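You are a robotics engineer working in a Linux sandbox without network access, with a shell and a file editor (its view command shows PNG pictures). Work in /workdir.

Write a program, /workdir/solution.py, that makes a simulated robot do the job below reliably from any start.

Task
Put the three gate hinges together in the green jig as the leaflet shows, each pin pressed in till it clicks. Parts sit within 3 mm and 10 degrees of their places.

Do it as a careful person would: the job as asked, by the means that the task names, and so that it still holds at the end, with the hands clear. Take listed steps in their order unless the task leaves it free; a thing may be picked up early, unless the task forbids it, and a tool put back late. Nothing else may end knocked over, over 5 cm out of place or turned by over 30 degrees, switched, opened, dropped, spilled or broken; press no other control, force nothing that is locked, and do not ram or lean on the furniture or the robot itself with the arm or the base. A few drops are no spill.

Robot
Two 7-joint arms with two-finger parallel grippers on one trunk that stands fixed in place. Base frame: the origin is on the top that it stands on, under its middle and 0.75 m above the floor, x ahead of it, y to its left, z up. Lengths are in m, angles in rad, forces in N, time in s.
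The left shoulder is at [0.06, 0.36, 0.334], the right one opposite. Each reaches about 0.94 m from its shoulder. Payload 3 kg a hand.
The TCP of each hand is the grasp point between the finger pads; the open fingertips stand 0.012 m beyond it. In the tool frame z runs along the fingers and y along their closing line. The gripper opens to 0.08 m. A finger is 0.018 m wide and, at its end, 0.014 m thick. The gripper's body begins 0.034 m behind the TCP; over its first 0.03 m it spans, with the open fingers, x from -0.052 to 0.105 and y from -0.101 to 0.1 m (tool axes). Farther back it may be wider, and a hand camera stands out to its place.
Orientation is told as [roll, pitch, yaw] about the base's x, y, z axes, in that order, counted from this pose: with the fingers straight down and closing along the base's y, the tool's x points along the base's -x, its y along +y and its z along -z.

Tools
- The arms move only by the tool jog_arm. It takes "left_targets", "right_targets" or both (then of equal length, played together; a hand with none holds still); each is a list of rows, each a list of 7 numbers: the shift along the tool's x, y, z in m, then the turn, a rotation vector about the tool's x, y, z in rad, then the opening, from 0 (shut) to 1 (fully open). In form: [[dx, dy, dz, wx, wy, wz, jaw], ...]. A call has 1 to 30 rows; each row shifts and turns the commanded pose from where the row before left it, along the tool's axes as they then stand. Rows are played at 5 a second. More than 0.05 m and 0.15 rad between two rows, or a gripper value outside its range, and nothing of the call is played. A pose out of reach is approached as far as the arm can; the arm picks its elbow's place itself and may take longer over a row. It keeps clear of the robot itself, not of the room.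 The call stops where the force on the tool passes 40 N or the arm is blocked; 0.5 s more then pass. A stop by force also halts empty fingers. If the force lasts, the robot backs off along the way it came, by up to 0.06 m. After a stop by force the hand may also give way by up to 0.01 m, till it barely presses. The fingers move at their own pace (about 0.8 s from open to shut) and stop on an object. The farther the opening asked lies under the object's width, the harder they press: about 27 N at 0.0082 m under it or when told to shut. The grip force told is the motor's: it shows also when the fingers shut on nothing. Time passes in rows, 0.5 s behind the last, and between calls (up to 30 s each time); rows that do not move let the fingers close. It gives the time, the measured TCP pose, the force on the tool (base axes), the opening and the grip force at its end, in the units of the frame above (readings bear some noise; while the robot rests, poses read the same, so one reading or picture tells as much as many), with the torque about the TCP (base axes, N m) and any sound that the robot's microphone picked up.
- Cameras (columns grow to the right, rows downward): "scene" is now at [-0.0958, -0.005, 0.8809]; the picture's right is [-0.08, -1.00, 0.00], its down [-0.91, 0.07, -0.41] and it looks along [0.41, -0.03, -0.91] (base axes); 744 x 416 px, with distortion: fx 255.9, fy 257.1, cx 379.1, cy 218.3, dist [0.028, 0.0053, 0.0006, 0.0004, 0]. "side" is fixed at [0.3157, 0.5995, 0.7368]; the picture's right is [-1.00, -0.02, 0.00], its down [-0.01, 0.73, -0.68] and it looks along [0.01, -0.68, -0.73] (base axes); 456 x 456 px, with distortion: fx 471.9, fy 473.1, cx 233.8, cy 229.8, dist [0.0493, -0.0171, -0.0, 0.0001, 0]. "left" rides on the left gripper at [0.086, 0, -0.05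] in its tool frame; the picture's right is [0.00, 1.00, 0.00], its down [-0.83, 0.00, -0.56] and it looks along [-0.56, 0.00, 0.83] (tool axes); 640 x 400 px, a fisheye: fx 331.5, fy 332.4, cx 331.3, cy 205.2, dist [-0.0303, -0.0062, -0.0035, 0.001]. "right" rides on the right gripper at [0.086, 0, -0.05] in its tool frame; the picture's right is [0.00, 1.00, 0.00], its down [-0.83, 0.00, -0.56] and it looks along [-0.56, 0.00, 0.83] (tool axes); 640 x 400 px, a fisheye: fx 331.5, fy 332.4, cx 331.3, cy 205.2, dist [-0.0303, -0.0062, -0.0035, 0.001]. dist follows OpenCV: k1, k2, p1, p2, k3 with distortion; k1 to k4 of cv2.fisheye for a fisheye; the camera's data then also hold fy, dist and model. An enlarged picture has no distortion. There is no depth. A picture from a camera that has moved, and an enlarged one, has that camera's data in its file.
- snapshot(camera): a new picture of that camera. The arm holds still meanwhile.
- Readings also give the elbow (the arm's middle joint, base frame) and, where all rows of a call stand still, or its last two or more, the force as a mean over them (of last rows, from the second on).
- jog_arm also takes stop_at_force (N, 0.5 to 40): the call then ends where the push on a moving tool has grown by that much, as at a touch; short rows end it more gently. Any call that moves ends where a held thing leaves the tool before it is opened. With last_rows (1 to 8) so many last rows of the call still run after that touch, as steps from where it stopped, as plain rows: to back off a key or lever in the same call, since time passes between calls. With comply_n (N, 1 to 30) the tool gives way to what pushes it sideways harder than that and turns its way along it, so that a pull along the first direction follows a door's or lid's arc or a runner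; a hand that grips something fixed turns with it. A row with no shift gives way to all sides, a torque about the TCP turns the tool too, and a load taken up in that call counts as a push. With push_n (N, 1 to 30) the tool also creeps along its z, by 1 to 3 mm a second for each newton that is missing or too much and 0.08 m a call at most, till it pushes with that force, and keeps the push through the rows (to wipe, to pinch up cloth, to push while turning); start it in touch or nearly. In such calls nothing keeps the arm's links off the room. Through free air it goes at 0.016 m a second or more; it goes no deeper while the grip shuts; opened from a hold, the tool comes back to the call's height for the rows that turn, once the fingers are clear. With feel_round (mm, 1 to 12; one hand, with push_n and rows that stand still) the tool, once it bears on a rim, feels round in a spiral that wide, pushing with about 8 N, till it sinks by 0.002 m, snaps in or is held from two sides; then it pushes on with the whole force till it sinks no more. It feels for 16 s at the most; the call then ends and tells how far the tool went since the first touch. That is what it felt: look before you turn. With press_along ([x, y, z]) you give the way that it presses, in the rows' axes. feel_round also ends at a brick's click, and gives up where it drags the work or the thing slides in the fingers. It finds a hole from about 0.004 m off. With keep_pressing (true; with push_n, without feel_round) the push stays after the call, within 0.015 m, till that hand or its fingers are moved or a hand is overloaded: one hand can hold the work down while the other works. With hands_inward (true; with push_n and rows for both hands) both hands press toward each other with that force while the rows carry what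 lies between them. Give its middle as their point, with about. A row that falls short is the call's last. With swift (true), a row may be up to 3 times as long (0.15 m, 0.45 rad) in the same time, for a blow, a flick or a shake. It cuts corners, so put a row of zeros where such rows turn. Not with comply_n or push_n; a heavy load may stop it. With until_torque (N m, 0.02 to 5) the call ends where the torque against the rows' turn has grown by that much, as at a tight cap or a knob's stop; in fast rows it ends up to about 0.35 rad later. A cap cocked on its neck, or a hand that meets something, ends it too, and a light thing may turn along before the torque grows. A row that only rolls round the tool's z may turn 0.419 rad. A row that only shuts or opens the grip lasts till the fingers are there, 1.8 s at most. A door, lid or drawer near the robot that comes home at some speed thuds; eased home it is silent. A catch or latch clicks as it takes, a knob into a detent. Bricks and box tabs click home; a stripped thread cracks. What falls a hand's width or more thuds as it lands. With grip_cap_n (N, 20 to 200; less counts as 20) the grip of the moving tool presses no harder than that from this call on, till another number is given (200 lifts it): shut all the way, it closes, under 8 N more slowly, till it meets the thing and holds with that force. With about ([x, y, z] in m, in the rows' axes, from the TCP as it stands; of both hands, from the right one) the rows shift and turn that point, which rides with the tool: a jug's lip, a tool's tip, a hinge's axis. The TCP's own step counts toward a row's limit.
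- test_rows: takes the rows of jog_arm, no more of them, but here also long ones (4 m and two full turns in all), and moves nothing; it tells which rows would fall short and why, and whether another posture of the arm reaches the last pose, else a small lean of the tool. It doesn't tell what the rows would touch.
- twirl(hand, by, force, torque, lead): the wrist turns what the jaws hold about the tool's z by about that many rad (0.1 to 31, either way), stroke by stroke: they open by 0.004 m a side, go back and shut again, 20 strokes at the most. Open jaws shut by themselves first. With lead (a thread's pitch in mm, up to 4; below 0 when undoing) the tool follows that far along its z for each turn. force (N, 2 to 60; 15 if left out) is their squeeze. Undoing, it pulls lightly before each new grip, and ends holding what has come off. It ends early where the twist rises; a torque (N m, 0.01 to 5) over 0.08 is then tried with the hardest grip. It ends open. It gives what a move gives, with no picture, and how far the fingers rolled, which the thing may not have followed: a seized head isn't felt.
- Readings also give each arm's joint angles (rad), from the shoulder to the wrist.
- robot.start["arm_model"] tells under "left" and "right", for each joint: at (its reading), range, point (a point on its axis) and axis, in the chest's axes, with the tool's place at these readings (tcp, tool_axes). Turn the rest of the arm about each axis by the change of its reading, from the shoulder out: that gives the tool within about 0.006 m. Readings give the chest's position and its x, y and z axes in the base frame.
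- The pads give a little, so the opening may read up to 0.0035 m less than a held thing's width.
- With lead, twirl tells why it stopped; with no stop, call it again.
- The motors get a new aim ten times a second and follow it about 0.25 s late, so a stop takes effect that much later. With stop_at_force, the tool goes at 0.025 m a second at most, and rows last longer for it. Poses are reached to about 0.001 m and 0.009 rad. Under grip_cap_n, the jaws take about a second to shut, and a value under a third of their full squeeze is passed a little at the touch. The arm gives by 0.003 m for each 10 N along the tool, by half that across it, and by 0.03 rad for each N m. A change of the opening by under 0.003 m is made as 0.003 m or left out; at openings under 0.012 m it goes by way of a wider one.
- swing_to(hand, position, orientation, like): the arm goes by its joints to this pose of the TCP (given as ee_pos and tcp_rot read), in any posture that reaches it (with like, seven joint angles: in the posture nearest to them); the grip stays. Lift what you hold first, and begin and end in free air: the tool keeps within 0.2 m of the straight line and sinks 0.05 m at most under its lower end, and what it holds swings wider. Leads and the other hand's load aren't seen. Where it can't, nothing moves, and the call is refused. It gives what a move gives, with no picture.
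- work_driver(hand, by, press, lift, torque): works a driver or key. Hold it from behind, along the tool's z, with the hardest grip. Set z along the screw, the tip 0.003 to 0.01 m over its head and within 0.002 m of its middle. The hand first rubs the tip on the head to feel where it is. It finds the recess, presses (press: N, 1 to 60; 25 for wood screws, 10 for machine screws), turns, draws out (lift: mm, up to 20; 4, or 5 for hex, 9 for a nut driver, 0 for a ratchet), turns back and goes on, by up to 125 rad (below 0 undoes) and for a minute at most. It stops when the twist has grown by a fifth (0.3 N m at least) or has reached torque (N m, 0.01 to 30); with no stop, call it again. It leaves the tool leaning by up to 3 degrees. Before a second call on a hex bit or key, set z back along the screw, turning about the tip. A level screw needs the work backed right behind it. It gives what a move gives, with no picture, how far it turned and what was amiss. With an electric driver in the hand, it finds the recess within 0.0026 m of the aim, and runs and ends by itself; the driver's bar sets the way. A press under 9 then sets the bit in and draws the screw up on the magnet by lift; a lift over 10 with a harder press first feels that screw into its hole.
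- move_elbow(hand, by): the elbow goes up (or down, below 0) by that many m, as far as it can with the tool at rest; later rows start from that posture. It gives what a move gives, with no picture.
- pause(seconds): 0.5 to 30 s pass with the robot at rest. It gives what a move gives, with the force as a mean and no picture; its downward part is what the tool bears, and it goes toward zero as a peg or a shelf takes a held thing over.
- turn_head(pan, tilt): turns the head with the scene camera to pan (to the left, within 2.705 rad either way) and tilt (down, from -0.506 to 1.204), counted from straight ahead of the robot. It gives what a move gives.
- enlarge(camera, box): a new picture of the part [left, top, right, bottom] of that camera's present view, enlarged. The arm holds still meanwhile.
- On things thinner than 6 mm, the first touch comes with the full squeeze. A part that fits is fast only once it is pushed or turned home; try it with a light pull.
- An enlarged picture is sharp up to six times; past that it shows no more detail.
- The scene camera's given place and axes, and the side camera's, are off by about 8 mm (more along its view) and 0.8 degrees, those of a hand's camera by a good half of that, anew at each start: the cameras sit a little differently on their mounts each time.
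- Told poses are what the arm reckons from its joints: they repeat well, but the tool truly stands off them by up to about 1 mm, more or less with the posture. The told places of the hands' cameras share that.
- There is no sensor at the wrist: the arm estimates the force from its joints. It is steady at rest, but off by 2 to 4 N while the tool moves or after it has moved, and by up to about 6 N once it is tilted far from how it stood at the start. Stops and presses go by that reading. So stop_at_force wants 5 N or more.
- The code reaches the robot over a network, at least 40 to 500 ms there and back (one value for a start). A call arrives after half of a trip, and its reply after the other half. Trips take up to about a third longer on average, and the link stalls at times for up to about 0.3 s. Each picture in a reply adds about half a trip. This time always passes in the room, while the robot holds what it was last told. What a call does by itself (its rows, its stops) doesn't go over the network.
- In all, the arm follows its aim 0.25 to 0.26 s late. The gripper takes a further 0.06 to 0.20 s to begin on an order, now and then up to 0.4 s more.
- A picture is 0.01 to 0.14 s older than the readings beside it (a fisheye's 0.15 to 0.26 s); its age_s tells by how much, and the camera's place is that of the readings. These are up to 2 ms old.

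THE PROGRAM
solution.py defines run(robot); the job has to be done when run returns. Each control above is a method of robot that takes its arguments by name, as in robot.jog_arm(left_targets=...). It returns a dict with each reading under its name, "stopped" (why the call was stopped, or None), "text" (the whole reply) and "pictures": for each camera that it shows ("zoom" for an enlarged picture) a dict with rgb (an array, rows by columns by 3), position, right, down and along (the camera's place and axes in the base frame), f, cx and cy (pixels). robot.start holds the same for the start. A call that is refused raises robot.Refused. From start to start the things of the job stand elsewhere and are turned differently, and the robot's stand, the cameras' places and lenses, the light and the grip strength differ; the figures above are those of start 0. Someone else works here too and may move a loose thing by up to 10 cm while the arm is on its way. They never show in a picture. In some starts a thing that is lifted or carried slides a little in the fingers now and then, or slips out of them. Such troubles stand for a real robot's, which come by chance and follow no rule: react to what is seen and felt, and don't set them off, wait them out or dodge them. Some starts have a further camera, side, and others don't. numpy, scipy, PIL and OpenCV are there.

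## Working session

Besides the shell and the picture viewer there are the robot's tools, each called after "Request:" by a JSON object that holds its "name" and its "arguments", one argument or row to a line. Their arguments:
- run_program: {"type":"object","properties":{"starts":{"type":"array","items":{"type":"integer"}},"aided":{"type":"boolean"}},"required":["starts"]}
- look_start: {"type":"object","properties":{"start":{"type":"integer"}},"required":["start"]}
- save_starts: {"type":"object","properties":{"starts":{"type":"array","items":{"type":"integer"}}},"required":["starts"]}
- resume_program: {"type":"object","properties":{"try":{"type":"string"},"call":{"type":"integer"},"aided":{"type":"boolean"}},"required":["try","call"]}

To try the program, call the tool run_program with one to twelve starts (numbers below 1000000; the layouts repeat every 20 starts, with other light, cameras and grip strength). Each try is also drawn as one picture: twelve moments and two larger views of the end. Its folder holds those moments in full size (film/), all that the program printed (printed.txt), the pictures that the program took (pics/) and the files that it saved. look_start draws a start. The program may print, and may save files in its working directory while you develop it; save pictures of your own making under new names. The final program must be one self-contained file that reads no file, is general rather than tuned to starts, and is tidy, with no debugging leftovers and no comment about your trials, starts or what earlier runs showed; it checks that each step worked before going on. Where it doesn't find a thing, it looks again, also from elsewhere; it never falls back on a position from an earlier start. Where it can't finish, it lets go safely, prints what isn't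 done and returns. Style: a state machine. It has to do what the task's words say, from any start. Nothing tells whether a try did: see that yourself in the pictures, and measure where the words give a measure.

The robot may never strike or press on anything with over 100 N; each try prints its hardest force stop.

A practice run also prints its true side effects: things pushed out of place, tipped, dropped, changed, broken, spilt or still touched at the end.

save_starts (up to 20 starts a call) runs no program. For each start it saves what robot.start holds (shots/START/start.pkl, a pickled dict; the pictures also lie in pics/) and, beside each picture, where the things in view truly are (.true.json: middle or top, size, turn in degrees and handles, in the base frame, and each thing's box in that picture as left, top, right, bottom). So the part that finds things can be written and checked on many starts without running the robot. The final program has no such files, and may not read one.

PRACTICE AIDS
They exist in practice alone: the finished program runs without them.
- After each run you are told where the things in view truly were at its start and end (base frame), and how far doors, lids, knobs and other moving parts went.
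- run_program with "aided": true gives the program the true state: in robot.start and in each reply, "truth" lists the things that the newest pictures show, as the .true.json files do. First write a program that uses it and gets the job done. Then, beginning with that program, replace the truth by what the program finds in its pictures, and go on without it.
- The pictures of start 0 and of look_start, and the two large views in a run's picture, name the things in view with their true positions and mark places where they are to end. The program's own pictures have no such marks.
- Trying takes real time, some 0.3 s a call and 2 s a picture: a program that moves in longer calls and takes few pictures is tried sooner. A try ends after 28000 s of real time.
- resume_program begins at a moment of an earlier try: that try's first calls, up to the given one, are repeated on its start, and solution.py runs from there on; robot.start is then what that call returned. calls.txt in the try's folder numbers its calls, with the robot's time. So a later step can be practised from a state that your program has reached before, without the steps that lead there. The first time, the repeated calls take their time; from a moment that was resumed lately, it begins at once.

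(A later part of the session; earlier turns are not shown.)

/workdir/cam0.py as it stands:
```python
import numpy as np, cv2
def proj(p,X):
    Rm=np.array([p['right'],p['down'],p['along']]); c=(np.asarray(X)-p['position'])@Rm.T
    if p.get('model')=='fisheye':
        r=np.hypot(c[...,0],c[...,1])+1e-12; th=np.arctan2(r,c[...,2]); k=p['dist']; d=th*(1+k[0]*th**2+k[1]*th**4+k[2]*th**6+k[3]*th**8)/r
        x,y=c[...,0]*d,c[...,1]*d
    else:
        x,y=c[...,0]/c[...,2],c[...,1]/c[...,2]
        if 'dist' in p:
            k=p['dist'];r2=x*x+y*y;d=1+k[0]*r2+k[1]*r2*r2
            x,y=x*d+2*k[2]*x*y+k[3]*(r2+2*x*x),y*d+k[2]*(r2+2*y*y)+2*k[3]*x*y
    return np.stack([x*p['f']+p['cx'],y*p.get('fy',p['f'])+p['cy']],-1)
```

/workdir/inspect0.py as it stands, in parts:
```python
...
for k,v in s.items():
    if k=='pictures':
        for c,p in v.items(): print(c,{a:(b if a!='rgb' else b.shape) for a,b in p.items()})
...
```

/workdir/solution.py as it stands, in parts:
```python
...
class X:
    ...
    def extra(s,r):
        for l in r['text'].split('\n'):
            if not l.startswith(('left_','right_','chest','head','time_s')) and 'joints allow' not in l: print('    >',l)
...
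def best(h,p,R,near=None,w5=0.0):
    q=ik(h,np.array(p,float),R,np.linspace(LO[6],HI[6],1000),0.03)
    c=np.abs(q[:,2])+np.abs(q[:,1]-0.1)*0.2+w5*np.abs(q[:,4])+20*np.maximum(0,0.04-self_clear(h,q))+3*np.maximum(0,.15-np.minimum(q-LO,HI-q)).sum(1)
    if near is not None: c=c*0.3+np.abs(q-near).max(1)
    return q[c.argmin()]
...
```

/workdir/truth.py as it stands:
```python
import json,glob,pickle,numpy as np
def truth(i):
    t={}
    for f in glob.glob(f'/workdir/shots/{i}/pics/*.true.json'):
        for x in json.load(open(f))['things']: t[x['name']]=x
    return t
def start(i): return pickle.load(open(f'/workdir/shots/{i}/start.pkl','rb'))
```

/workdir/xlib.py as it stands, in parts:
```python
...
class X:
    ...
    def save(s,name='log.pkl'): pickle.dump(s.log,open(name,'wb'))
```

View /workdir/pics/z.png

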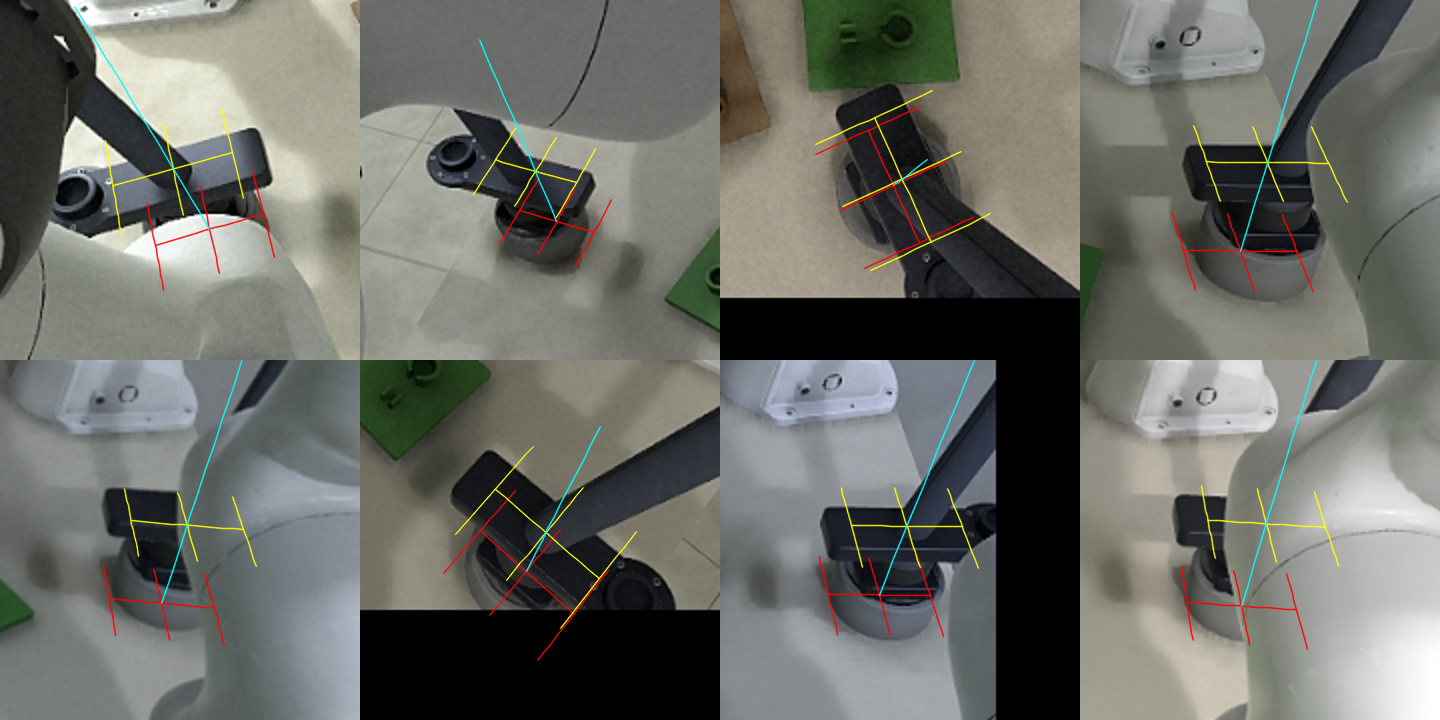

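```bash
cd /workdir; python3 - <<'E'
import json,numpy as np
p=json.load(open('runs/002_start0/pics/001_zoom.json'))
for (u,v),z in [((110,399),0.002),((568,382),0.002),((84,38),.265),((633,19),.265)]:
    d=np.array(p['along'])+np.array(p['right'])*(u-p['cx'])/p['f']+np.array(p['down'])*(v-p['cy'])/p['f']
    X=np.array(p['position'])+d*(z-p['position'][2])/d[2]; print(X.round(4))
p=json.load(open('runs/002_start0/pics/006_zoom.json'))
a=np.radians(-21);Rj=np.array([[np.cos(a),np.sin(a)],[-np.sin(a),np.cos(a)]])
def at(p,u,v,z):
    d=np.array(p['along'])+np.array(p['right'])*(u-p['cx'])/p['f']+np.array(p['down'])*(v-p['cy'])/p['f']
    return (np.array(p['position'])+d*(z-p['position'][2])/d[2])[:2]
c=np.array([at(p,u-744,v-834,.012) for u,v in [(1085,862),(1251,900),(1156,1229),(973,1178)]]); m=c.mean(0); print(m,((c-m)@Rj.T).round(4))
for u,v in [(1170,927),(1137,1029),(1102,1140)]: print((Rj@(at(p,u-744,v-834,.028)-m)).round(4))
for u,v in [(1114,915),(1079,1016),(1042,1126)]: print((Rj@(at(p,u-744,v-834,.024)-m)).round(4))
E
```

```text
[0.5211 0.0272 0.002 ]
[ 0.5063 -0.4084  0.002 ]
[0.6795 0.022  0.265 ]
[ 0.6668 -0.4151  0.265 ]
[ 0.31973898 -0.03353386] [[ 0.1317  0.0659]
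 [ 0.135  -0.064 ]
 [-0.133  -0.0661]
 [-0.1337  0.0641]]
[ 0.086  -0.0138]
[-0.0005 -0.0139]
[-0.0878 -0.0146]
[0.0864 0.0291]
[-0.0005  0.0292]
[-0.0882  0.0285]
```

```bash
mkdir -p /workdir/src; cd /workdir; cat > src/a_head.py <<'E'
"""Assemble three lift-off gate hinges in their jig."""

import cv2
import numpy as np
from scipy.spatial.transform import Rotation

HANDS = ("left", "right")
OTHER = {"left": "right", "right": "left"}
UP = np.array([0.0, 0.0, 1.0])
MM = 0.001
E
cat > src/b_geom.py <<'E'


# ---------------------------------------------------------------- poses

POINTING_DOWN = np.diag([-1.0, 1.0, -1.0])


def unit(v):
    return v / (np.linalg.norm(v, axis=-1, keepdims=True) + 1e-12)


def wrap(angle):
    return (angle + np.pi) % (2 * np.pi) - np.pi


def turn(rotvec):
    return Rotation.from_rotvec(rotvec).as_matrix()


def about_z(angle):
    return turn(np.multiply.outer(angle, UP))


def transposed(m):
    return np.swapaxes(m, -1, -2)


def pose(place=(0, 0, 0), axes=np.eye(3)):
    result = np.eye(4)
    result[:3, :3], result[:3, 3] = axes, place
    return result


def standing(x, y, z, yaw=0.0):
    return pose((x, y, z), about_z(yaw))


def shifted(frame, by):
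    return pose(by) @ frame


def inverse(frame):
    return np.linalg.inv(frame)


def apply(frame, points):
    return np.asarray(points) @ frame[:3, :3].T + frame[:3, 3]


def yaw_of(frame):
    return np.arctan2(frame[1, 0], frame[0, 0])


def lean_of(frame):
    return np.arccos(np.clip(frame[2, 2], -1, 1))


def difference(a, b):
    """Shift and turn that lead from pose a to pose b, in the outer axes."""
    return np.r_[b[:3, 3] - a[:3, 3], Rotation.from_matrix(b[:3, :3] @ a[:3, :3].T).as_rotvec()]


def nudged(frame, step):
    """The pose shifted and turned about its own origin, in the outer axes."""
    return pose(frame[:3, 3] + step[:3], turn(step[3:]) @ frame[:3, :3])
E
cat > src/c_kin.py <<'E'


# ---------------------------------------------------------------- arm model

LINK_A = (0, 0, 0, 0.0825, -0.0825, 0, 0.088)
LINK_D = (0.333, 0, 0.316, 0, 0.384, 0, 0)
LINK_TWIST = turn(np.outer((0, -1, 1, 1, -1, 1, 1), (np.pi / 2, 0, 0)))
TOOL_LENGTH = 0.207
ARM_FOOT = {"left": np.array([0.06, 0.36, 0.001]), "right": np.array([0.06, -0.36, 0.001])}
JOINT_SIGN = {"left": np.array([-1, 1, -1, -1, -1, -1, -1]), "right": np.array([1, 1, 1, -1, 1, -1, 1])}
JOINT_ZERO = {"left": np.array([0, 0, 0, 0, 0, np.pi, -np.pi / 4]),
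              "right": np.array([0, 0, 0, 0, 0, np.pi, np.pi / 4])}
JOINT_LOW = np.array([-2.862, -1.727, -2.862, 0.105, -2.862, -0.575, -3.647])
JOINT_HIGH = np.array([2.862, 1.727, 2.862, 3.036, 2.862, 3.124, 2.076])

# Balls (x, y, z, radius) that cover the foot, the seven links and the gripper's body.
LINK_BALLS = (
    [(0, 0, .11, .062), (0, 0, .05, .072), (-.08, 0, .05, .075), (.02, .04, 0, .055), (.02, -.04, 0, .055)],
    [(0, -.075, 0, .055), (0, -.03, 0, .058), (0, -.04, -.06, .055), (0, -.015, -.11, .057), (0, 0, -.16, .057)],
    [(0, 0, .03, .058), (0, 0, .075, .055), (0, -.06, .04, .055), (0, -.11, .015, .057), (0, -.16, 0, .057)],
    [(0, 0, -.1, .057), (.02, .01, -.055, .055), (.0825, .06, 0, .053), (.0825, .025, 0, .055)],
    [(0, 0, .025, .055), (0, 0, .06, .053), (-.0825, .1, 0, .056), (-.06, .055, .015, .054)],
    [(0, 0, -.22, .056), (0, .035, -.18, .045), (0, .07, -.13, .036), (0, .085, -.09, .034),
     (0, .09, -.05, .036), (0, .08, 0, .048), (0, .04, 0, .048)],
    [(0, 0, .005, .049), (.045, 0, .005, .047), (.088, .04, 0, .043), (.088, -.01, 0, .045)],
    [(0, 0, .075, .044), (.04, .04, .083, .026), (.058, .058, .083, .022)],
    [(0, y, -.088, .031) for y in (-.074, -.037, 0, .037, .074)]
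    + [(0, y, -.058, .024) for y in (-.08, -.053, -.027, 0, .027, .053, .08)]
    + [(.086, 0, -.055, .022), (.055, 0, -.08, .016)],
)
BALL_LINK = np.array([link for link, balls in enumerate(LINK_BALLS) for _ in balls])
BALLS = np.array([ball for balls in LINK_BALLS for ball in balls])


def link_frames(hand, joints):
    """Frames of the foot, the links and the tool, for each row of joint angles."""
    angles = np.atleast_2d(joints) * JOINT_SIGN[hand] + JOINT_ZERO[hand]
    frames = np.tile(pose(ARM_FOOT[hand]), (len(angles), 9, 1, 1))
    step = np.tile(np.eye(4), (len(angles), 1, 1))
    for i, twist in enumerate(LINK_TWIST):
        step[:, :3, :3] = twist @ about_z(angles[:, i])
        step[:, :3, 3] = twist @ (LINK_A[i], 0, LINK_D[i])
        frames[:, i + 1] = frames[:, i] @ step
    frames[:, 8] = frames[:, 7] @ standing(0, 0, TOOL_LENGTH, np.pi - JOINT_ZERO[hand][6])
    return frames


def postures(hand, tool, count=72):
    """Joint angles that put the tool at a pose, sampled along the last joint."""
    sign, zero = JOINT_SIGN[hand], JOINT_ZERO[hand]
    t7 = np.linspace(JOINT_LOW[6], JOINT_HIGH[6], count) * sign[6] + zero[6]
    axes6 = tool[:3, :3] @ about_z(zero[6] - np.pi) @ transposed(LINK_TWIST[6] @ about_z(t7))
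    wrist = tool[:3, 3] - TOOL_LENGTH * tool[:3, 2] - LINK_A[6] * axes6[:, :, 0]
    back = np.einsum("nji,nj->ni", axes6, ARM_FOOT[hand] + LINK_D[0] * UP - wrist)
    upper, fore = np.hypot(LINK_D[2], LINK_A[3]), np.hypot(LINK_D[4], LINK_A[3])
    cosine = (upper ** 2 + fore ** 2 - (back ** 2).sum(1)) / (2 * upper * fore)
    t4 = (np.arccos(np.clip(cosine, -1, 1)) - np.pi
          - np.arctan2(LINK_A[3], LINK_D[2]) - np.arctan2(LINK_A[3], LINK_D[4]))
    elbow = LINK_TWIST[3] @ about_z(t4)
    shoulder = np.einsum("nji,j->ni", elbow, (-LINK_A[3], 0, -LINK_D[2])) - (LINK_A[4], LINK_D[4], 0)
    sine = back[:, 2] / shoulder[:, 0]
    reached = (np.abs(cosine) < 1) & (np.abs(sine) < 1)
    middle, found = (JOINT_LOW + JOINT_HIGH) / 2, []
    first = np.arcsin(np.clip(sine, -1, 1))
    for t5 in (first, np.pi - first):
        t6 = np.arctan2(shoulder[:, 1], shoulder[:, 0] * np.cos(t5)) - np.arctan2(back[:, 1], back[:, 0])
        axes3 = axes6 @ transposed(elbow @ LINK_TWIST[4] @ about_z(t5) @ LINK_TWIST[5] @ about_z(t6))
        for side in (1, -1):
            t1 = np.arctan2(side * axes3[:, 1, 2], side * axes3[:, 0, 2])
            t2 = side * np.arccos(np.clip(axes3[:, 2, 2], -1, 1))
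            t3 = np.arctan2(side * axes3[:, 2, 1], -side * axes3[:, 2, 0])
            joints = wrap((np.stack([t1, t2, t3, t4, t5, t6, t7], 1) - zero) * sign - middle) + middle
            found.append(joints[reached & (joint_room(joints) > 0)])
    return np.concatenate(found)


def joint_room(joints):
    return np.minimum(joints - JOINT_LOW, JOINT_HIGH - joints).min(-1)


def glide(hand, joints, goals):
    """Postures along straight tool moves (one goal for each row of joints), by least joint motion."""
    joints = np.atleast_2d(joints)
    goals = np.broadcast_to(goals, (len(joints), 4, 4))

    def gap(tools):
        twist = Rotation.from_matrix(goals[:, :3, :3] @ transposed(tools[:, :3, :3])).as_rotvec()
        return np.c_[goals[:, :3, 3] - tools[:, :3, 3], twist]

    steps = 2 + int((np.abs(gap(link_frames(hand, joints)[:, 8])) / ((0.01,) * 3 + (0.1,) * 3)).max())
    track = [joints]
    for left in [*range(steps, 0, -1), 1]:
        frames = link_frames(hand, track[-1])
        axes = frames[:, 1:8, :3, 2] * JOINT_SIGN[hand][:, None]
        rates = np.concatenate([np.cross(axes, frames[:, 8:, :3, 3] - frames[:, 1:8, :3, 3]), axes], 2)
        weights = np.linalg.solve(transposed(rates) @ rates + 1e-6 * np.eye(6), gap(frames[:, 8])[..., None] / left)
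        track.append(track[-1] + (rates @ weights)[..., 0])
    return np.stack(track, 1)
E
cat > src/d_space.py <<'E'


# ---------------------------------------------------------------- free space

SELF_PAIRS = np.nonzero((BALL_LINK[:, None] <= 2) & (BALL_LINK[None] >= 5)
                        | (BALL_LINK[:, None] == 5) & (BALLS[:, None, 2] < -0.1) & (BALL_LINK[None] == 8))
MOVING = BALL_LINK >= 3
GAP_SELF, GAP_ARMS, GAP_THINGS, GAP_JOINT = 0.022, 0.022, 0.006, 0.04
SIDE_LIMIT = {"left": 0.25, "right": 0.25}


def block(frame, low, high):
    """An obstacle: a box between two corners in the given frame."""
    low, high = np.array(low, float), np.array(high, float)
    return frame @ pose((low + high) / 2), (high - low) / 2


FIXTURES = [
    block(pose(), (-0.11, -0.024, 0), (0.074, 0.024, 0.097)),
    block(pose(), (-0.05, -0.05, 0), (0.05, 0.05, 0.05)),
    block(pose((0, 0, 0.09), turn((0, -0.14, 0))), (-0.025, -0.025, 0), (0.025, 0.025, 0.9)),
    block(pose((-0.1, 0, 0.9)), (-0.08, -0.1, -0.08), (0.08, 0.1, 0.1)),
]


def finger_balls(opening):
    return np.array([(0, side * (opening / 2 + out), z, radius) for side in (-1, 1)
                     for out, z, radius in ((.007, .003, .009), (.009, -.01, .011), (.016, -.025, .013))])


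def ball_places(frames, links, balls):
    frames = frames[:, links]
    return np.einsum("nkij,kj->nki", frames[..., :3, :3], balls[:, :3]) + frames[..., :3, 3]


def box_gaps(places, radii, boxes):
    """Least distance between balls and boxes, for each row of places."""
    least = np.full(len(places), np.inf)
    for frame, half in boxes:
        outside = np.abs((places - frame[:3, 3]) @ frame[:3, :3]) - half
        gaps = np.linalg.norm(np.maximum(outside, 0), axis=2) + np.minimum(outside.max(2), 0) - radii
        least = np.minimum(least, gaps.min(1))
    return least


class Space:
    """Where one arm may go while the other stands still.

    extra are the balls that ride on the tool: its fingers and its load."""

    def __init__(self, hand, other_joints, boxes, extra):
        self.hand, self.boxes, self.extra = hand, FIXTURES + boxes, extra
        frames = link_frames(OTHER[hand], other_joints)
        self.other = np.r_[ball_places(frames, BALL_LINK, BALLS)[0], frames[0, 8:, :3, 3]]
        self.other_radii = np.r_[BALLS[:, 3], 0.06]

    def slack(self, joints, with_extra=True):
        """How much more room than needed each posture leaves (below 0: too little)."""
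        joints = np.atleast_2d(joints)
        frames = link_frames(self.hand, joints)
        places, radii = ball_places(frames, BALL_LINK, BALLS), BALLS[:, 3]
        a, b = SELF_PAIRS
        own = (np.linalg.norm(places[:, a] - places[:, b], axis=2) - radii[a] - radii[b]).min(1)
        places, radii = places[:, MOVING], radii[MOVING]
        if with_extra:
            places = np.concatenate([places, ball_places(frames, [8] * len(self.extra), self.extra)], 1)
            radii = np.r_[radii, self.extra[:, 3]]
        squares = (places ** 2).sum(2)[..., None] + (self.other ** 2).sum(1) - 2 * places @ self.other.T
        arms = ((np.sqrt(np.abs(squares)) - self.other_radii).min(2) - radii).min(1)
        things = np.minimum(box_gaps(places, radii, self.boxes), (places[..., 2] - radii).min(1))
        outward = (places[..., 1] - ARM_FOOT[self.hand][1]) * np.sign(ARM_FOOT[self.hand][1]) + radii
        return np.min([own - GAP_SELF, arms - GAP_ARMS, things - GAP_THINGS, SIDE_LIMIT[self.hand] - outward.max(1),
                       0.25 * (joint_room(joints) - GAP_JOINT)], axis=0)

    def route(self, start, goal, tries=900):
        """Postures between which the joints may move straight; None where there is no way."""
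        ends = np.array([start, goal])
        end_slack = self.slack(ends)
        end_tools = link_frames(self.hand, ends)[:, 8, :3, 3]

        def clear(way):
            away = np.linalg.norm(link_frames(self.hand, way)[:, None, 8, :3, 3] - end_tools, axis=2)
            wanted = np.minimum((end_slack - 0.002 + 0.1 * away).min(1), 0.012)
            return (self.slack(way) >= wanted).all()

        def straight(a, b):
            way = np.linspace(a, b, 3 + int(np.abs(b - a) @ (12, 12, 12, 12, 6, 6, 4)))
            return clear(way[1::4]) and clear(way)

        def length(way):
            return (np.linalg.norm(np.diff(way, axis=0) * (1, 1, 1, 1, .6, .6, .3), axis=1) + 0.1).sum()

        if straight(start, goal):
            return [goal]
        random, trees, ways = np.random.default_rng(0), ([[start]], [[goal]]), []
        for attempt in range(tries):
            via = start + (goal - start) * random.uniform() + random.normal(size=7) * random.uniform(0.05, 0.25 + attempt / tries)
            if not clear(via[None]):
                continue
            links = []
            for tree in trees:
                nearest = tree[:1] + sorted(tree[1:], key=lambda way: length([way[-1], via]))[:3]
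                link = next((way + [via] for way in nearest if straight(way[-1], via)), None)
                if link:
                    tree.append(link)
                    links.append(link)
            if len(links) == 2:
                ways.append(links[0] + links[1][-2::-1])
            if len(ways) >= 8:
                break
        if not ways:
            return None
        way, i = min(ways, key=length), 1
        while i < len(way) - 1:
            if straight(way[i - 1], way[i + 1]):
                del way[i]
            else:
                i += 1
        return way[1:]
E
cat > build.sh <<'E'
#!/bin/bash
cd /workdir; cat "$@" > solution.py
E
chmod +x build.sh; cat src/[a-d]_*.py > core.py
cat > devlib.py <<'E'
SIZES_=('small','medium','large')
def truth_boxes(t,skip=()):
    out=[]
    for n,x in t.items():
        if n in skip: continue
        f=standing(*x['centre'],np.radians(x['yaw'])); h=np.array(x['size'])/2
        if n=='hinge leaflet':
            g=f@pose((0,-h[1],-h[2]),turn((-np.radians(30),0,0)))
            out.append(block(g,(-.21,0,0),(.21,.05,.308)))
        elif n=='hinge pin board':
            out.append(block(f,-h,(h[0],h[1],-h[2]+.011))); out.append(block(f,(-.09,.018,-h[2]),(.09,.062,h[2])))
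        else: out.append(block(f,-h,h))
    return out
def axis_of(t,n):
    x=t[n]; f=standing(*x['centre'][:2],x['foot_top_z'][0],np.radians(x['yaw']))
    if 'leaf' in n:
        s=-1 if 'lower' in n else 1
        f=f@standing(0,s*(x['size'][1]-x['size'][0])/2,0,-s*np.pi/2)
    return f
def down(p,yaw,lean=(0,0,0)): return pose(p,turn(lean)@about_z(yaw)@POINTING_DOWN)
E
cat > reach.py <<'E'
from core import *
exec(open('devlib.py').read())
from truth import *
import time
np.set_printoptions(precision=2,suppress=True,linewidth=200)
def parks(h):
    return [np.array([a,-0.5,-a*0.0,2.2,0,1.4,0]) for a in (-0.3,0.0,0.3)]+[np.array([a,-0.45,b-a,2.0,0,1.5,0]) for a in (-1,-.6,-.3,.3,.6,1.0) for b in (0.0,-.5)]
for i in [6,15,19,3,0,13]:
    t=truth(i)
    for n in t:
        if not('lower' in n or 'washer' in n or 'hinge pin' in n) or 'board' in n: continue
        f=axis_of(t,n); z=t[n]['foot_top_z'][1]-(0.011 if 'washer' not in n else 0.0)
        r=min(np.linalg.norm(f[:2,3]-ARM_FOOT[h][:2]) for h in HANDS)
        if r>0.235: continue
        skip=[n]+([m for m in t if 'hinge pin' in m and 'board' not in m] if 'washer' in n else [])
        boxes=truth_boxes(t,skip); res=[]
        yaws=yaw_of(f)+np.pi+np.radians([-30,0,30]) if 'leaf' in n else np.arange(12)*np.pi/6
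        for h in HANDS:
          for lean in (0,10,20):
            Q=[];G=[]
            for yaw in yaws:
                for d in (np.arange(8)*np.pi/4 if lean else [0]):
                    g=down((f[0,3],f[1,3],z),yaw,np.radians(lean)*np.array([np.cos(d),np.sin(d),0])); q=postures(h,g,36); q=q[(joint_room(q)>.04)&(np.abs(q[:,0])<2.2)]
                    Q.append(q);G+=[shifted(g,(0,0,.06))]*len(q)
            Q=np.concatenate(Q); best=(-1,None)
            if len(Q):
              for pk in parks(OTHER[h])[::(1 if np.linalg.norm(f[:2,3]-ARM_FOOT[h][:2])>.4 else 99)]:
                sp=Space(h,pk,boxes,finger_balls(.04)); s=sp.slack(Q,False); k=np.argsort(-s)[:40]
                tr=glide(h,Q[k],np.array(G)[k]); s2=sp.slack(tr.reshape(-1,7),False).reshape(len(k),-1).min(1)
                s2=np.where(np.abs(np.diff(tr,axis=1)).max((1,2))>.25,-1,s2)
                if s2.max()>best[0]: best=(s2.max(),Q[k][s2.argmax()],pk[0])
            res.append('%s%d:%4.0f'%(h[0],lean,max(best[0],-.099)*1000))
        print(i,'%-20s r=%.3f'%(n,r),' '.join(res),flush=True)
E
time python3 reach.py
```

```text
6 small nylon washer   r=0.143 l0: -99 l10:  -7 l20:   7 r0: -99 r10:  17 r20:  12
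6 medium lower leaf    r=0.130 l0: -99 l10: -16 l20:  -6 r0:   7 r10:   6 r20:   5
6 medium nylon washer  r=0.134 l0: -14 l10:  -2 l20:   8 r0: -99 r10:  12 r20:  20
6 large lower leaf     r=0.190 l0: -99 l10:  14 l20:  -0 r0:  15 r10:  29 r20:  25
6 large nylon washer   r=0.125 l0: -24 l10:  -6 l20:   8 r0: -99 r10:   7 r20:  19
6 small hinge pin      r=0.205 l0:  32 l10:  31 l20:  31 r0:   5 r10:   9 r20:  17
6 medium hinge pin     r=0.216 l0: -99 l10:  30 l20:  29 r0:  23 r10:  18 r20:  19
6 large hinge pin      r=0.210 l0:  35 l10:  43 l20:  47 r0:  16 r10:  26 r20:  11
15 small lower leaf     r=0.216 l0:   5 l10:  15 l20:  14 r0:   5 r10:  15 r20:  24
15 small nylon washer   r=0.146 l0: -10 l10:  12 l20:   5 r0: -99 r10:  17 r20:   8
15 medium lower leaf    r=0.127 l0: -99 l10: -22 l20:  -6 r0:   3 r10:  10 r20:  13
15 medium nylon washer  r=0.226 l0:  31 l10:  35 l20:  31 r0:  31 r10:  34 r20:  30
15 large lower leaf     r=0.163 l0: -99 l10:   9 l20:   1 r0:  15 r10:  21 r20:  19
15 large nylon washer   r=0.180 l0:  26 l10:  22 l20:  20 r0: -19 r10:  22 r20:  20
15 medium hinge pin     r=0.221 l0:  33 l10:  39 l20:  32 r0:  29 r10:  28 r20:  24
19 small nylon washer   r=0.132 l0: -17 l10:  -5 l20:   2 r0: -99 r10:  11 r20:   5
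19 medium lower leaf    r=0.148 l0: -99 l10:  -7 l20:  -3 r0:  12 r10:  12 r20:  12
19 medium nylon washer  r=0.165 l0:   3 l10:  13 l20:  15 r0: -59 r10:  18 r20:   3
19 large lower leaf     r=0.206 l0:  11 l10:  21 l20:   4 r0:  18 r10:  28 r20:  30
19 large nylon washer   r=0.137 l0: -12 l10:   6 l20:   3 r0: -99 r10:  13 r20:   6
19 small hinge pin      r=0.214 l0:  30 l10:  30 l20:  27 r0:  20 r10:  29 r20:  19
19 medium hinge pin     r=0.211 l0:  31 l10:  33 l20:  28 r0:  10 r10:  11 r20:  22
19 large hinge pin      r=0.234 l0:  41 l10:  42 l20:  45 r0:  30 r10:  42 r20:  26
3 small nylon washer   r=0.158 l0:   8 l10:  13 l20:  11 r0: -76 r10:  18 r20:  11
3 medium lower leaf    r=0.197 l0: -56 l10:  14 l20:  14 r0:  12 r10:  23 r20:  29
3 medium nylon washer  r=0.156 l0:  -2 l10:  15 l20:  21 r0: -80 r10:  23 r20:  21
3 large nylon washer   r=0.145 l0: -12 l10:  10 l20:   1 r0: -99 r10:  15 r20:   6
3 small hinge pin      r=0.225 l0:  31 l10:  31 l20:  31 r0:  31 r10:  30 r20:  16
3 medium hinge pin     r=0.234 l0:  42 l10:  36 l20:  31 r0:  30 r10:  32 r20:  25
3 large hinge pin      r=0.232 l0:  42 l10:  49 l20:  45 r0:  32 r10:  44 r20:  30
0 small nylon washer   r=0.163 l0:   9 l10:  17 l20:  20 r0: -63 r10:  27 r20:  18
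0 medium lower leaf    r=0.176 l0: -99 l10:  14 l20:   8 r0:  12 r10:  23 r20:  16
0 medium nylon washer  r=0.183 l0:  28 l10:  39 l20:  41 r0:  -8 r10:  38 r20:  26
0 large lower leaf     r=0.209 l0:  14 l10:  20 l20:  18 r0:  27 r10:  29 r20:  29
0 large nylon washer   r=0.163 l0:   0 l10:  21 l20:  23 r0: -62 r10:  31 r20:  11
13 small nylon washer   r=0.195 l0: -99 l10:  26 l20:  19 r0:  22 r10:  25 r20:  18
13 medium lower leaf    r=0.225 l0:  12 l10:  20 l20:  10 r0:  12 r10:  22 r20:  29
13 medium nylon washer  r=0.196 l0:  28 l10:  30 l20:  29 r0:  23 r10:  30 r20:  24
13 large nylon washer   r=0.186 l0:  23 l10:  21 l20:  19 r0:   3 r10:  21 r20:  10
real	1m51.343s
user	1m49.993s
sys	0m1.435s
```

```bash
cd /workdir; python3 - <<'E'
from cam0 import *
from truth import *
from PIL import Image
tiles=[]
xs=np.arange(0.95,-0.25,-0.005); ys=np.arange(0.8,-0.95,-0.005)
X=np.stack(np.meshgrid(xs,ys,indexing='ij')+(np.zeros((len(xs),len(ys))),),-1)
for i in range(20):
    p=start(i)['pictures']['scene']; u=proj(p,X).astype(np.float32)
    im=cv2.remap(p['rgb'],u[...,0],u[...,1],cv2.INTER_LINEAR)
    im=np.clip((im.astype(float)-40)*1.6,0,255).astype(np.uint8)
    for y in (-.6,-.7): j=int((0.8-y)/.005); im[::4,j]=(255,0,0)
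    for x in (.6,.7): j=int((0.95-x)/.005); im[j,::4]=(255,0,0)
    cv2.putText(im,str(i),(3,15),0,.5,(255,255,0)); tiles.append(im)
Image.fromarray(np.vstack([np.hstack(tiles[k:k+4]) for k in range(0,20,4)])).save('pics/z.png')
E
```

```text
(no output)
```

View /workdir/pics/z.png

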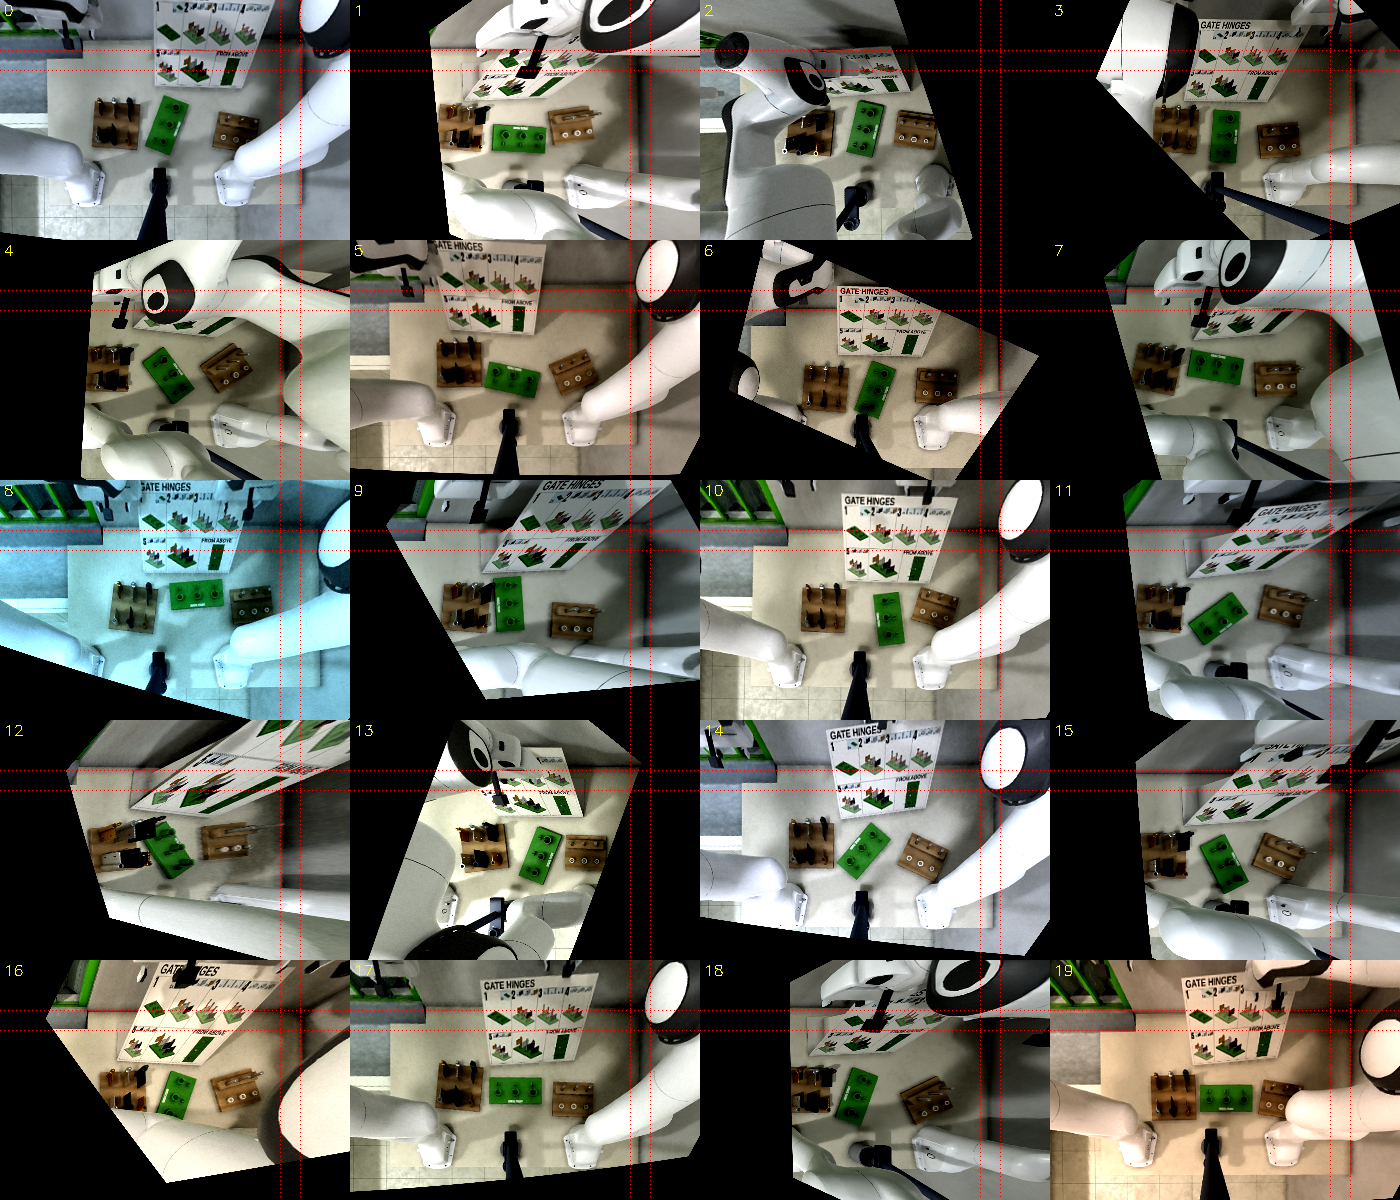

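```bash
cd /workdir; python3 - <<'E'
s=open('src/d_space.py').read()
s=s.replace('''SIDE_LIMIT = {"left": 0.25, "right": 0.25}\n''','')
s=s.replace('''        outward = (places[..., 1] - ARM_FOOT[self.hand][1]) * np.sign(ARM_FOOT[self.hand][1]) + radii
        return np.min([own - GAP_SELF, arms - GAP_ARMS, things - GAP_THINGS, SIDE_LIMIT[self.hand] - outward.max(1),
                       0.25''','''        return np.min([own - GAP_SELF, arms - GAP_ARMS, things - GAP_THINGS,
                       0.25''')
open('src/d_space.py','w').write(s)
E
cat > src/e_rig.py <<'E'


# ---------------------------------------------------------------- robot

FULL_OPENING = 0.08
REST_POSTURES = np.array([(a, -0.45, heading - a, 2.0, 0, 1.55, 0)
                          for a, heading in ((0, 0), (.3, 0), (-.3, 0), (.6, 0), (-.6, 0), (1., 0), (-1., 0))])


class Trouble(Exception):
    """A step did not go as intended."""


class Rig:
    """The two arms, moved in the base frame."""

    def __init__(self, robot):
        self.robot, self.reading = robot, robot.start
        self.aim = {hand: FULL_OPENING for hand in HANDS}

    def call(self, tool, **arguments):
        try:
            reply = getattr(self.robot, tool)(**arguments)
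        except self.robot.Refused as refusal:
            raise Trouble(f"{tool} was refused: {refusal}") from None
        if "left_ee_pos" in reply:
            self.reading = reply
        return reply

    def tool(self, hand):
        axes = Rotation.from_euler("xyz", self.reading[hand + "_tcp_rot"]).as_matrix()
        return pose(self.reading[hand + "_ee_pos"], axes @ POINTING_DOWN)

    def joints(self, hand):
        return np.array(self.reading[hand + "_joint angles"])

    def opening(self, hand):
        return self.reading[hand + "_gripper_width"]

    def force(self, hand):
        return np.array(self.reading.get(hand + "_mean force", self.reading[hand + "_force"]))

    def play(self, hand, rows, **options):
        jaw = float(np.clip(self.aim[hand] / FULL_OPENING, 0, 1))
        rows = [[*map(float, row), jaw] for row in rows]
        return self.call("jog_arm", **{hand + "_targets": rows}, **options)

    def jog(self, hand, goal, stride=0.02, **options):
        """Move the tool straight to a pose."""
        tool = self.tool(hand)
        gap = difference(tool, goal)
        count = min(30, 1 + int(max(np.linalg.norm(gap[:3]) / stride, np.linalg.norm(gap[3:]) / 0.1)))
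        axes = turn(np.outer(np.arange(count) / count, gap[3:])) @ tool[:3, :3]
        return self.play(hand, np.c_[gap[:3] @ axes, gap[3:] @ axes] / count, **options)

    def set_opening(self, hand, opening, **options):
        self.aim[hand] = opening
        return self.play(hand, np.zeros((1, 6)), **options)

    def swing(self, hand, joints):
        """Move the joints straight to a posture, in pieces that keep the tool near its straight line."""
        way = np.linspace(self.joints(hand), joints, 25)
        tools = link_frames(hand, way)[:, 8]
        done = 0
        while done < len(way) - 1:
            end = len(way) - 1
            while True:
                places = tools[done:end + 1, :3, 3]
                stray = np.linalg.norm(places - np.linspace(places[0], places[-1], len(places)), axis=1).max()
                if stray < 0.15 and places[:, 2].min() > places[[0, -1], 2].min() - 0.035:
                    break
                end -= 1
            angles = Rotation.from_matrix(tools[end, :3, :3] @ POINTING_DOWN).as_euler("xyz")
            reply = self.call("swing_to", hand=hand, position=tools[end, :3, 3].tolist(),
                              orientation=angles.tolist(), like=way[end].tolist())
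            if reply["stopped"]:
                raise Trouble(reply["stopped"])
            done = end
E
cat > harness.py <<'E'


import pickle as _pickle, time as _time
np.set_printoptions(precision=4, suppress=True, linewidth=200)
class _Spy:
    def __init__(s, robot):
        s._r = robot; s.start = robot.start; s.Refused = robot.Refused; s.log = [('start', {}, robot.start)]; s.n = 0
    def __getattr__(s, name):
        f = getattr(s._r, name)
        def g(**k):
            t = _time.time(); s.n += 1
            try: r = f(**k)
            except s.Refused as e:
                print('  [%d] %s REFUSED %s' % (s.n, name, e)); raise
            rr = dict(r); rr['pictures'] = {c: {a: b for a, b in p.items() if a != 'rgb' or KEEP_RGB} for c, p in r.get('pictures', {}).items()}
            s.log.append((name, k, rr))
            if 'left_ee_pos' in r:
                h = k.get('hand') or ('left' if 'left_targets' in k else 'right')
                opts = {a: b for a, b in k.items() if 'targets' not in a and a not in ('hand', 'position', 'orientation', 'like')}
                extra = [l for l in r['text'].split('\n') if not l.startswith(('left_', 'right_', 'chest', 'head', 'time_s', 'stops so far')) and 'joints allow' not in l]
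                dq = ' dq %.2f' % np.abs(np.array(k['like']) - r[h + '_joint angles']).max() if 'like' in k else ''
                if VERBOSE or extra or r['stopped']:
                    print('  [%d] %.0fs %s %s %s p%s r%s F%s w%s%s %s' % (s.n, r['time_s'], name, h[0], opts or '', r[h + '_ee_pos'], r[h + '_tcp_rot'], r[h + '_force'], r[h + '_gripper_width'], dq, ' | '.join(extra)))
            return r
        return g
_run = run
def run(robot):
    spy = _Spy(robot); t = _time.time()
    try: _run(spy)
    finally:
        _pickle.dump(spy.log, open('log.pkl', 'wb')); print('real time %.0f s' % (_time.time() - t))
E
cat > exp1.py <<'E'
KEEP_RGB=True; VERBOSE=True
def walls(): return [block(pose(),(-1,-1,0),(1,-.59,2)),block(pose(),(.63,-1,0),(1,1,2))]
def plan(rig,hand,tools,boxes,lift=0.0,parks=None,extra=None):
    Q=[];G=[]
    for g in tools:
        q=postures(hand,g,90); q=q[(joint_room(q)>.04)&(np.abs(q[:,0])<2.2)]; Q.append(q); G+=[g]*len(q)
    Q=np.concatenate(Q); G=np.array(G); best=(9e9,)
    for pk in ([rig.joints(OTHER[hand])]+list(parks if parks is not None else [])):
        sp=Space(hand,pk,boxes,finger_balls(.04)); 
        base=0.02*np.abs(Q-rig.joints(hand)).sum(1)+0.1*np.abs(Q[:,4])
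        s=sp.slack(Q,False); k=np.argsort(base+100*np.maximum(0,.02-s))[:40]
        up=G[k].copy(); up[:,2,3]+=lift
        tr=glide(hand,Q[k],up); s2=sp.slack(tr.reshape(-1,7),False).reshape(len(k),-1).min(1)
        c=base[k]+100*np.maximum(0,.02-s2)+2*np.abs(np.diff(tr,axis=1)).max((1,2))+(0 if best[0]==9e9 else 0.2); j=c.argmin()
        if c[j]<best[0]: best=(c[j],tr[j,-1],G[k[j]],pk,s2[j])
    print('plan cost %.2f slack %.3f'%(best[0],best[4]),best[1].round(2),'park',best[3].round(2))
    return best[1:]
def travel(rig,hand,q,boxes,extra=None):
    sp=Space(hand,rig.joints(OTHER[hand]),boxes,finger_balls(rig.opening(hand)) if extra is None else extra)
    t=_time.time(); way=sp.route(rig.joints(hand),q); print('route',None if way is None else len(way),'%.1fs'%(_time.time()-t))
    if way is None: raise Trouble('no way')
    for w in way: rig.swing(hand,w)
def goto(rig,hand,tools,boxes,lift=0.0,parks=None):
    q,g,pk,s=plan(rig,hand,tools,boxes,lift,parks)
    if s<-0.005: raise Trouble('tight')
    if np.abs(pk-rig.joints(OTHER[hand])).max()>.01: travel(rig,OTHER[hand],pk,boxes)
    travel(rig,hand,q,boxes); return g
def fish(c):
    r=np.hypot(c[...,0],c[...,1])+1e-12; th=np.arctan2(r,c[...,2]); k=[-0.0303, -0.0062, -0.0035, 0.001]; d=th*(1+k[0]*th**2+k[1]*th**4+k[2]*th**6+k[3]*th**8)/r
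    return np.stack([c[...,0]*d*331.5+331.3,c[...,1]*d*332.4+205.2],-1)
MOUNT=pose((.086,0,-.05),np.array([[0,1,0],[-.827,0,-.5623],[-.5623,0,.827]]).T)
def zoom(rig,hand,centre,radius):
    c=apply(inverse(rig.tool(hand)@MOUNT),centre); u=fish(c); r=max(54,331*radius/np.linalg.norm(c))
    box=[int(max(0,u[0]-r)),int(max(0,u[1]-r)),int(min(640,u[0]+r)),int(min(400,u[1]+r))]
    if box[2]-box[0]>20 and box[3]-box[1]>20: rig.call('enlarge',camera=hand,box=box)
def begin(robot):
    rig=Rig(robot); t={x['name']:x for x in robot.start['truth']}
    for h in HANDS:
        g=rig.tool(h); g[2,3]=.37; rig.jog(h,g,.04)
    return rig,t
E
cat > exp1run.py <<'E'
def run(robot):
    rig,t=begin(robot); boxes=truth_boxes(t)+walls()
    for h in HANDS: travel(rig,h,REST_POSTURES[0],boxes)
    J=axis_of(t,'hinge jig'); jy=yaw_of(J)
    h='right'
    for k,(dy,z) in enumerate([(-90,.13),(0,.15),(90,.13),(180,.15),(-45,.11),(135,.11)]):
        try: goto(rig,h,[down((J[0,3]+.02,J[1,3],z),jy+np.radians(dy))],boxes)
        except Trouble as e: print(e); continue
        rig.call('snapshot',camera=h)
        for sx in ((-.085,0,.085) if k in (0,2,4) else (0,)): zoom(rig,h,apply(J,(sx,0,.02)),.045)
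    # medium lower leaf: look, pick, put back
    n='medium lower leaf'; f=axis_of(t,n); b2=truth_boxes(t,[n])+walls()
    g=goto(rig,h,[down((f[0,3],f[1,3],.049),yaw_of(f)+np.pi)],boxes if 0 else b2,.06,REST_POSTURES)
    rig.set_opening(h,.045); rig.call('snapshot',camera=h); zoom(rig,h,apply(f,(.02,0,.035)),.055); zoom(rig,h,apply(f,(0,0,.049)),.02)
    rig.jog(h,g,.01,stop_at_force=8); zoom(rig,h,apply(f,(.02,0,.03)),.055)
    rig.set_opening(h,0); rig.call('snapshot',camera=h); zoom(rig,h,apply(f,(.02,0,.03)),.055)
    rig.jog(h,shifted(g,(0,0,.04)),.01); rig.call('pause',seconds=1); rig.call('snapshot',camera=h); zoom(rig,h,apply(f,(.02,0,.07)),.055); zoom(rig,h,apply(f,(0,0,.06)),.03)
    rig.jog(h,shifted(g,(0,0,-.002)),.01,stop_at_force=6); rig.set_opening(h,.045); rig.jog(h,shifted(g,(0,0,.06)),.02)
    # small washer with a lean
    for n,z,lean in [('medium hinge pin',.052,0),('large nylon washer',.025,10)]:
        f=axis_of(t,n); b2=truth_boxes(t,[n])+walls()
        tools=[down((f[0,3],f[1,3],z),yaw,np.radians(lean)*np.array([np.cos(d),np.sin(d),0])) for yaw in np.arange(12)*np.pi/6 for d in (np.arange(8)*np.pi/4 if lean else [0])]
        g=goto(rig,h,tools,b2,.05); c=apply(f,(0,0,t[n]['size'][2]*.7))
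        rig.set_opening(h,.04); rig.call('snapshot',camera=h); zoom(rig,h,c,.03)
        rig.jog(h,g,.01,stop_at_force=8); zoom(rig,h,c,.03)
        rig.set_opening(h,0); zoom(rig,h,c,.03)
        rig.jog(h,shifted(g,(0,0,.04)),.01); rig.call('pause',seconds=1); rig.call('snapshot',camera=h); zoom(rig,h,c+(0,0,.035),.035)
        rig.jog(h,shifted(g,(0,0,-.002)),.01,stop_at_force=6); rig.set_opening(h,.04); rig.jog(h,shifted(g,(0,0,.05)),.02)
    travel(rig,h,REST_POSTURES[0],boxes)
E
./build.sh src/[a-e]_*.py devlib.py exp1.py exp1run.py harness.py
```

```text
(no output)
```

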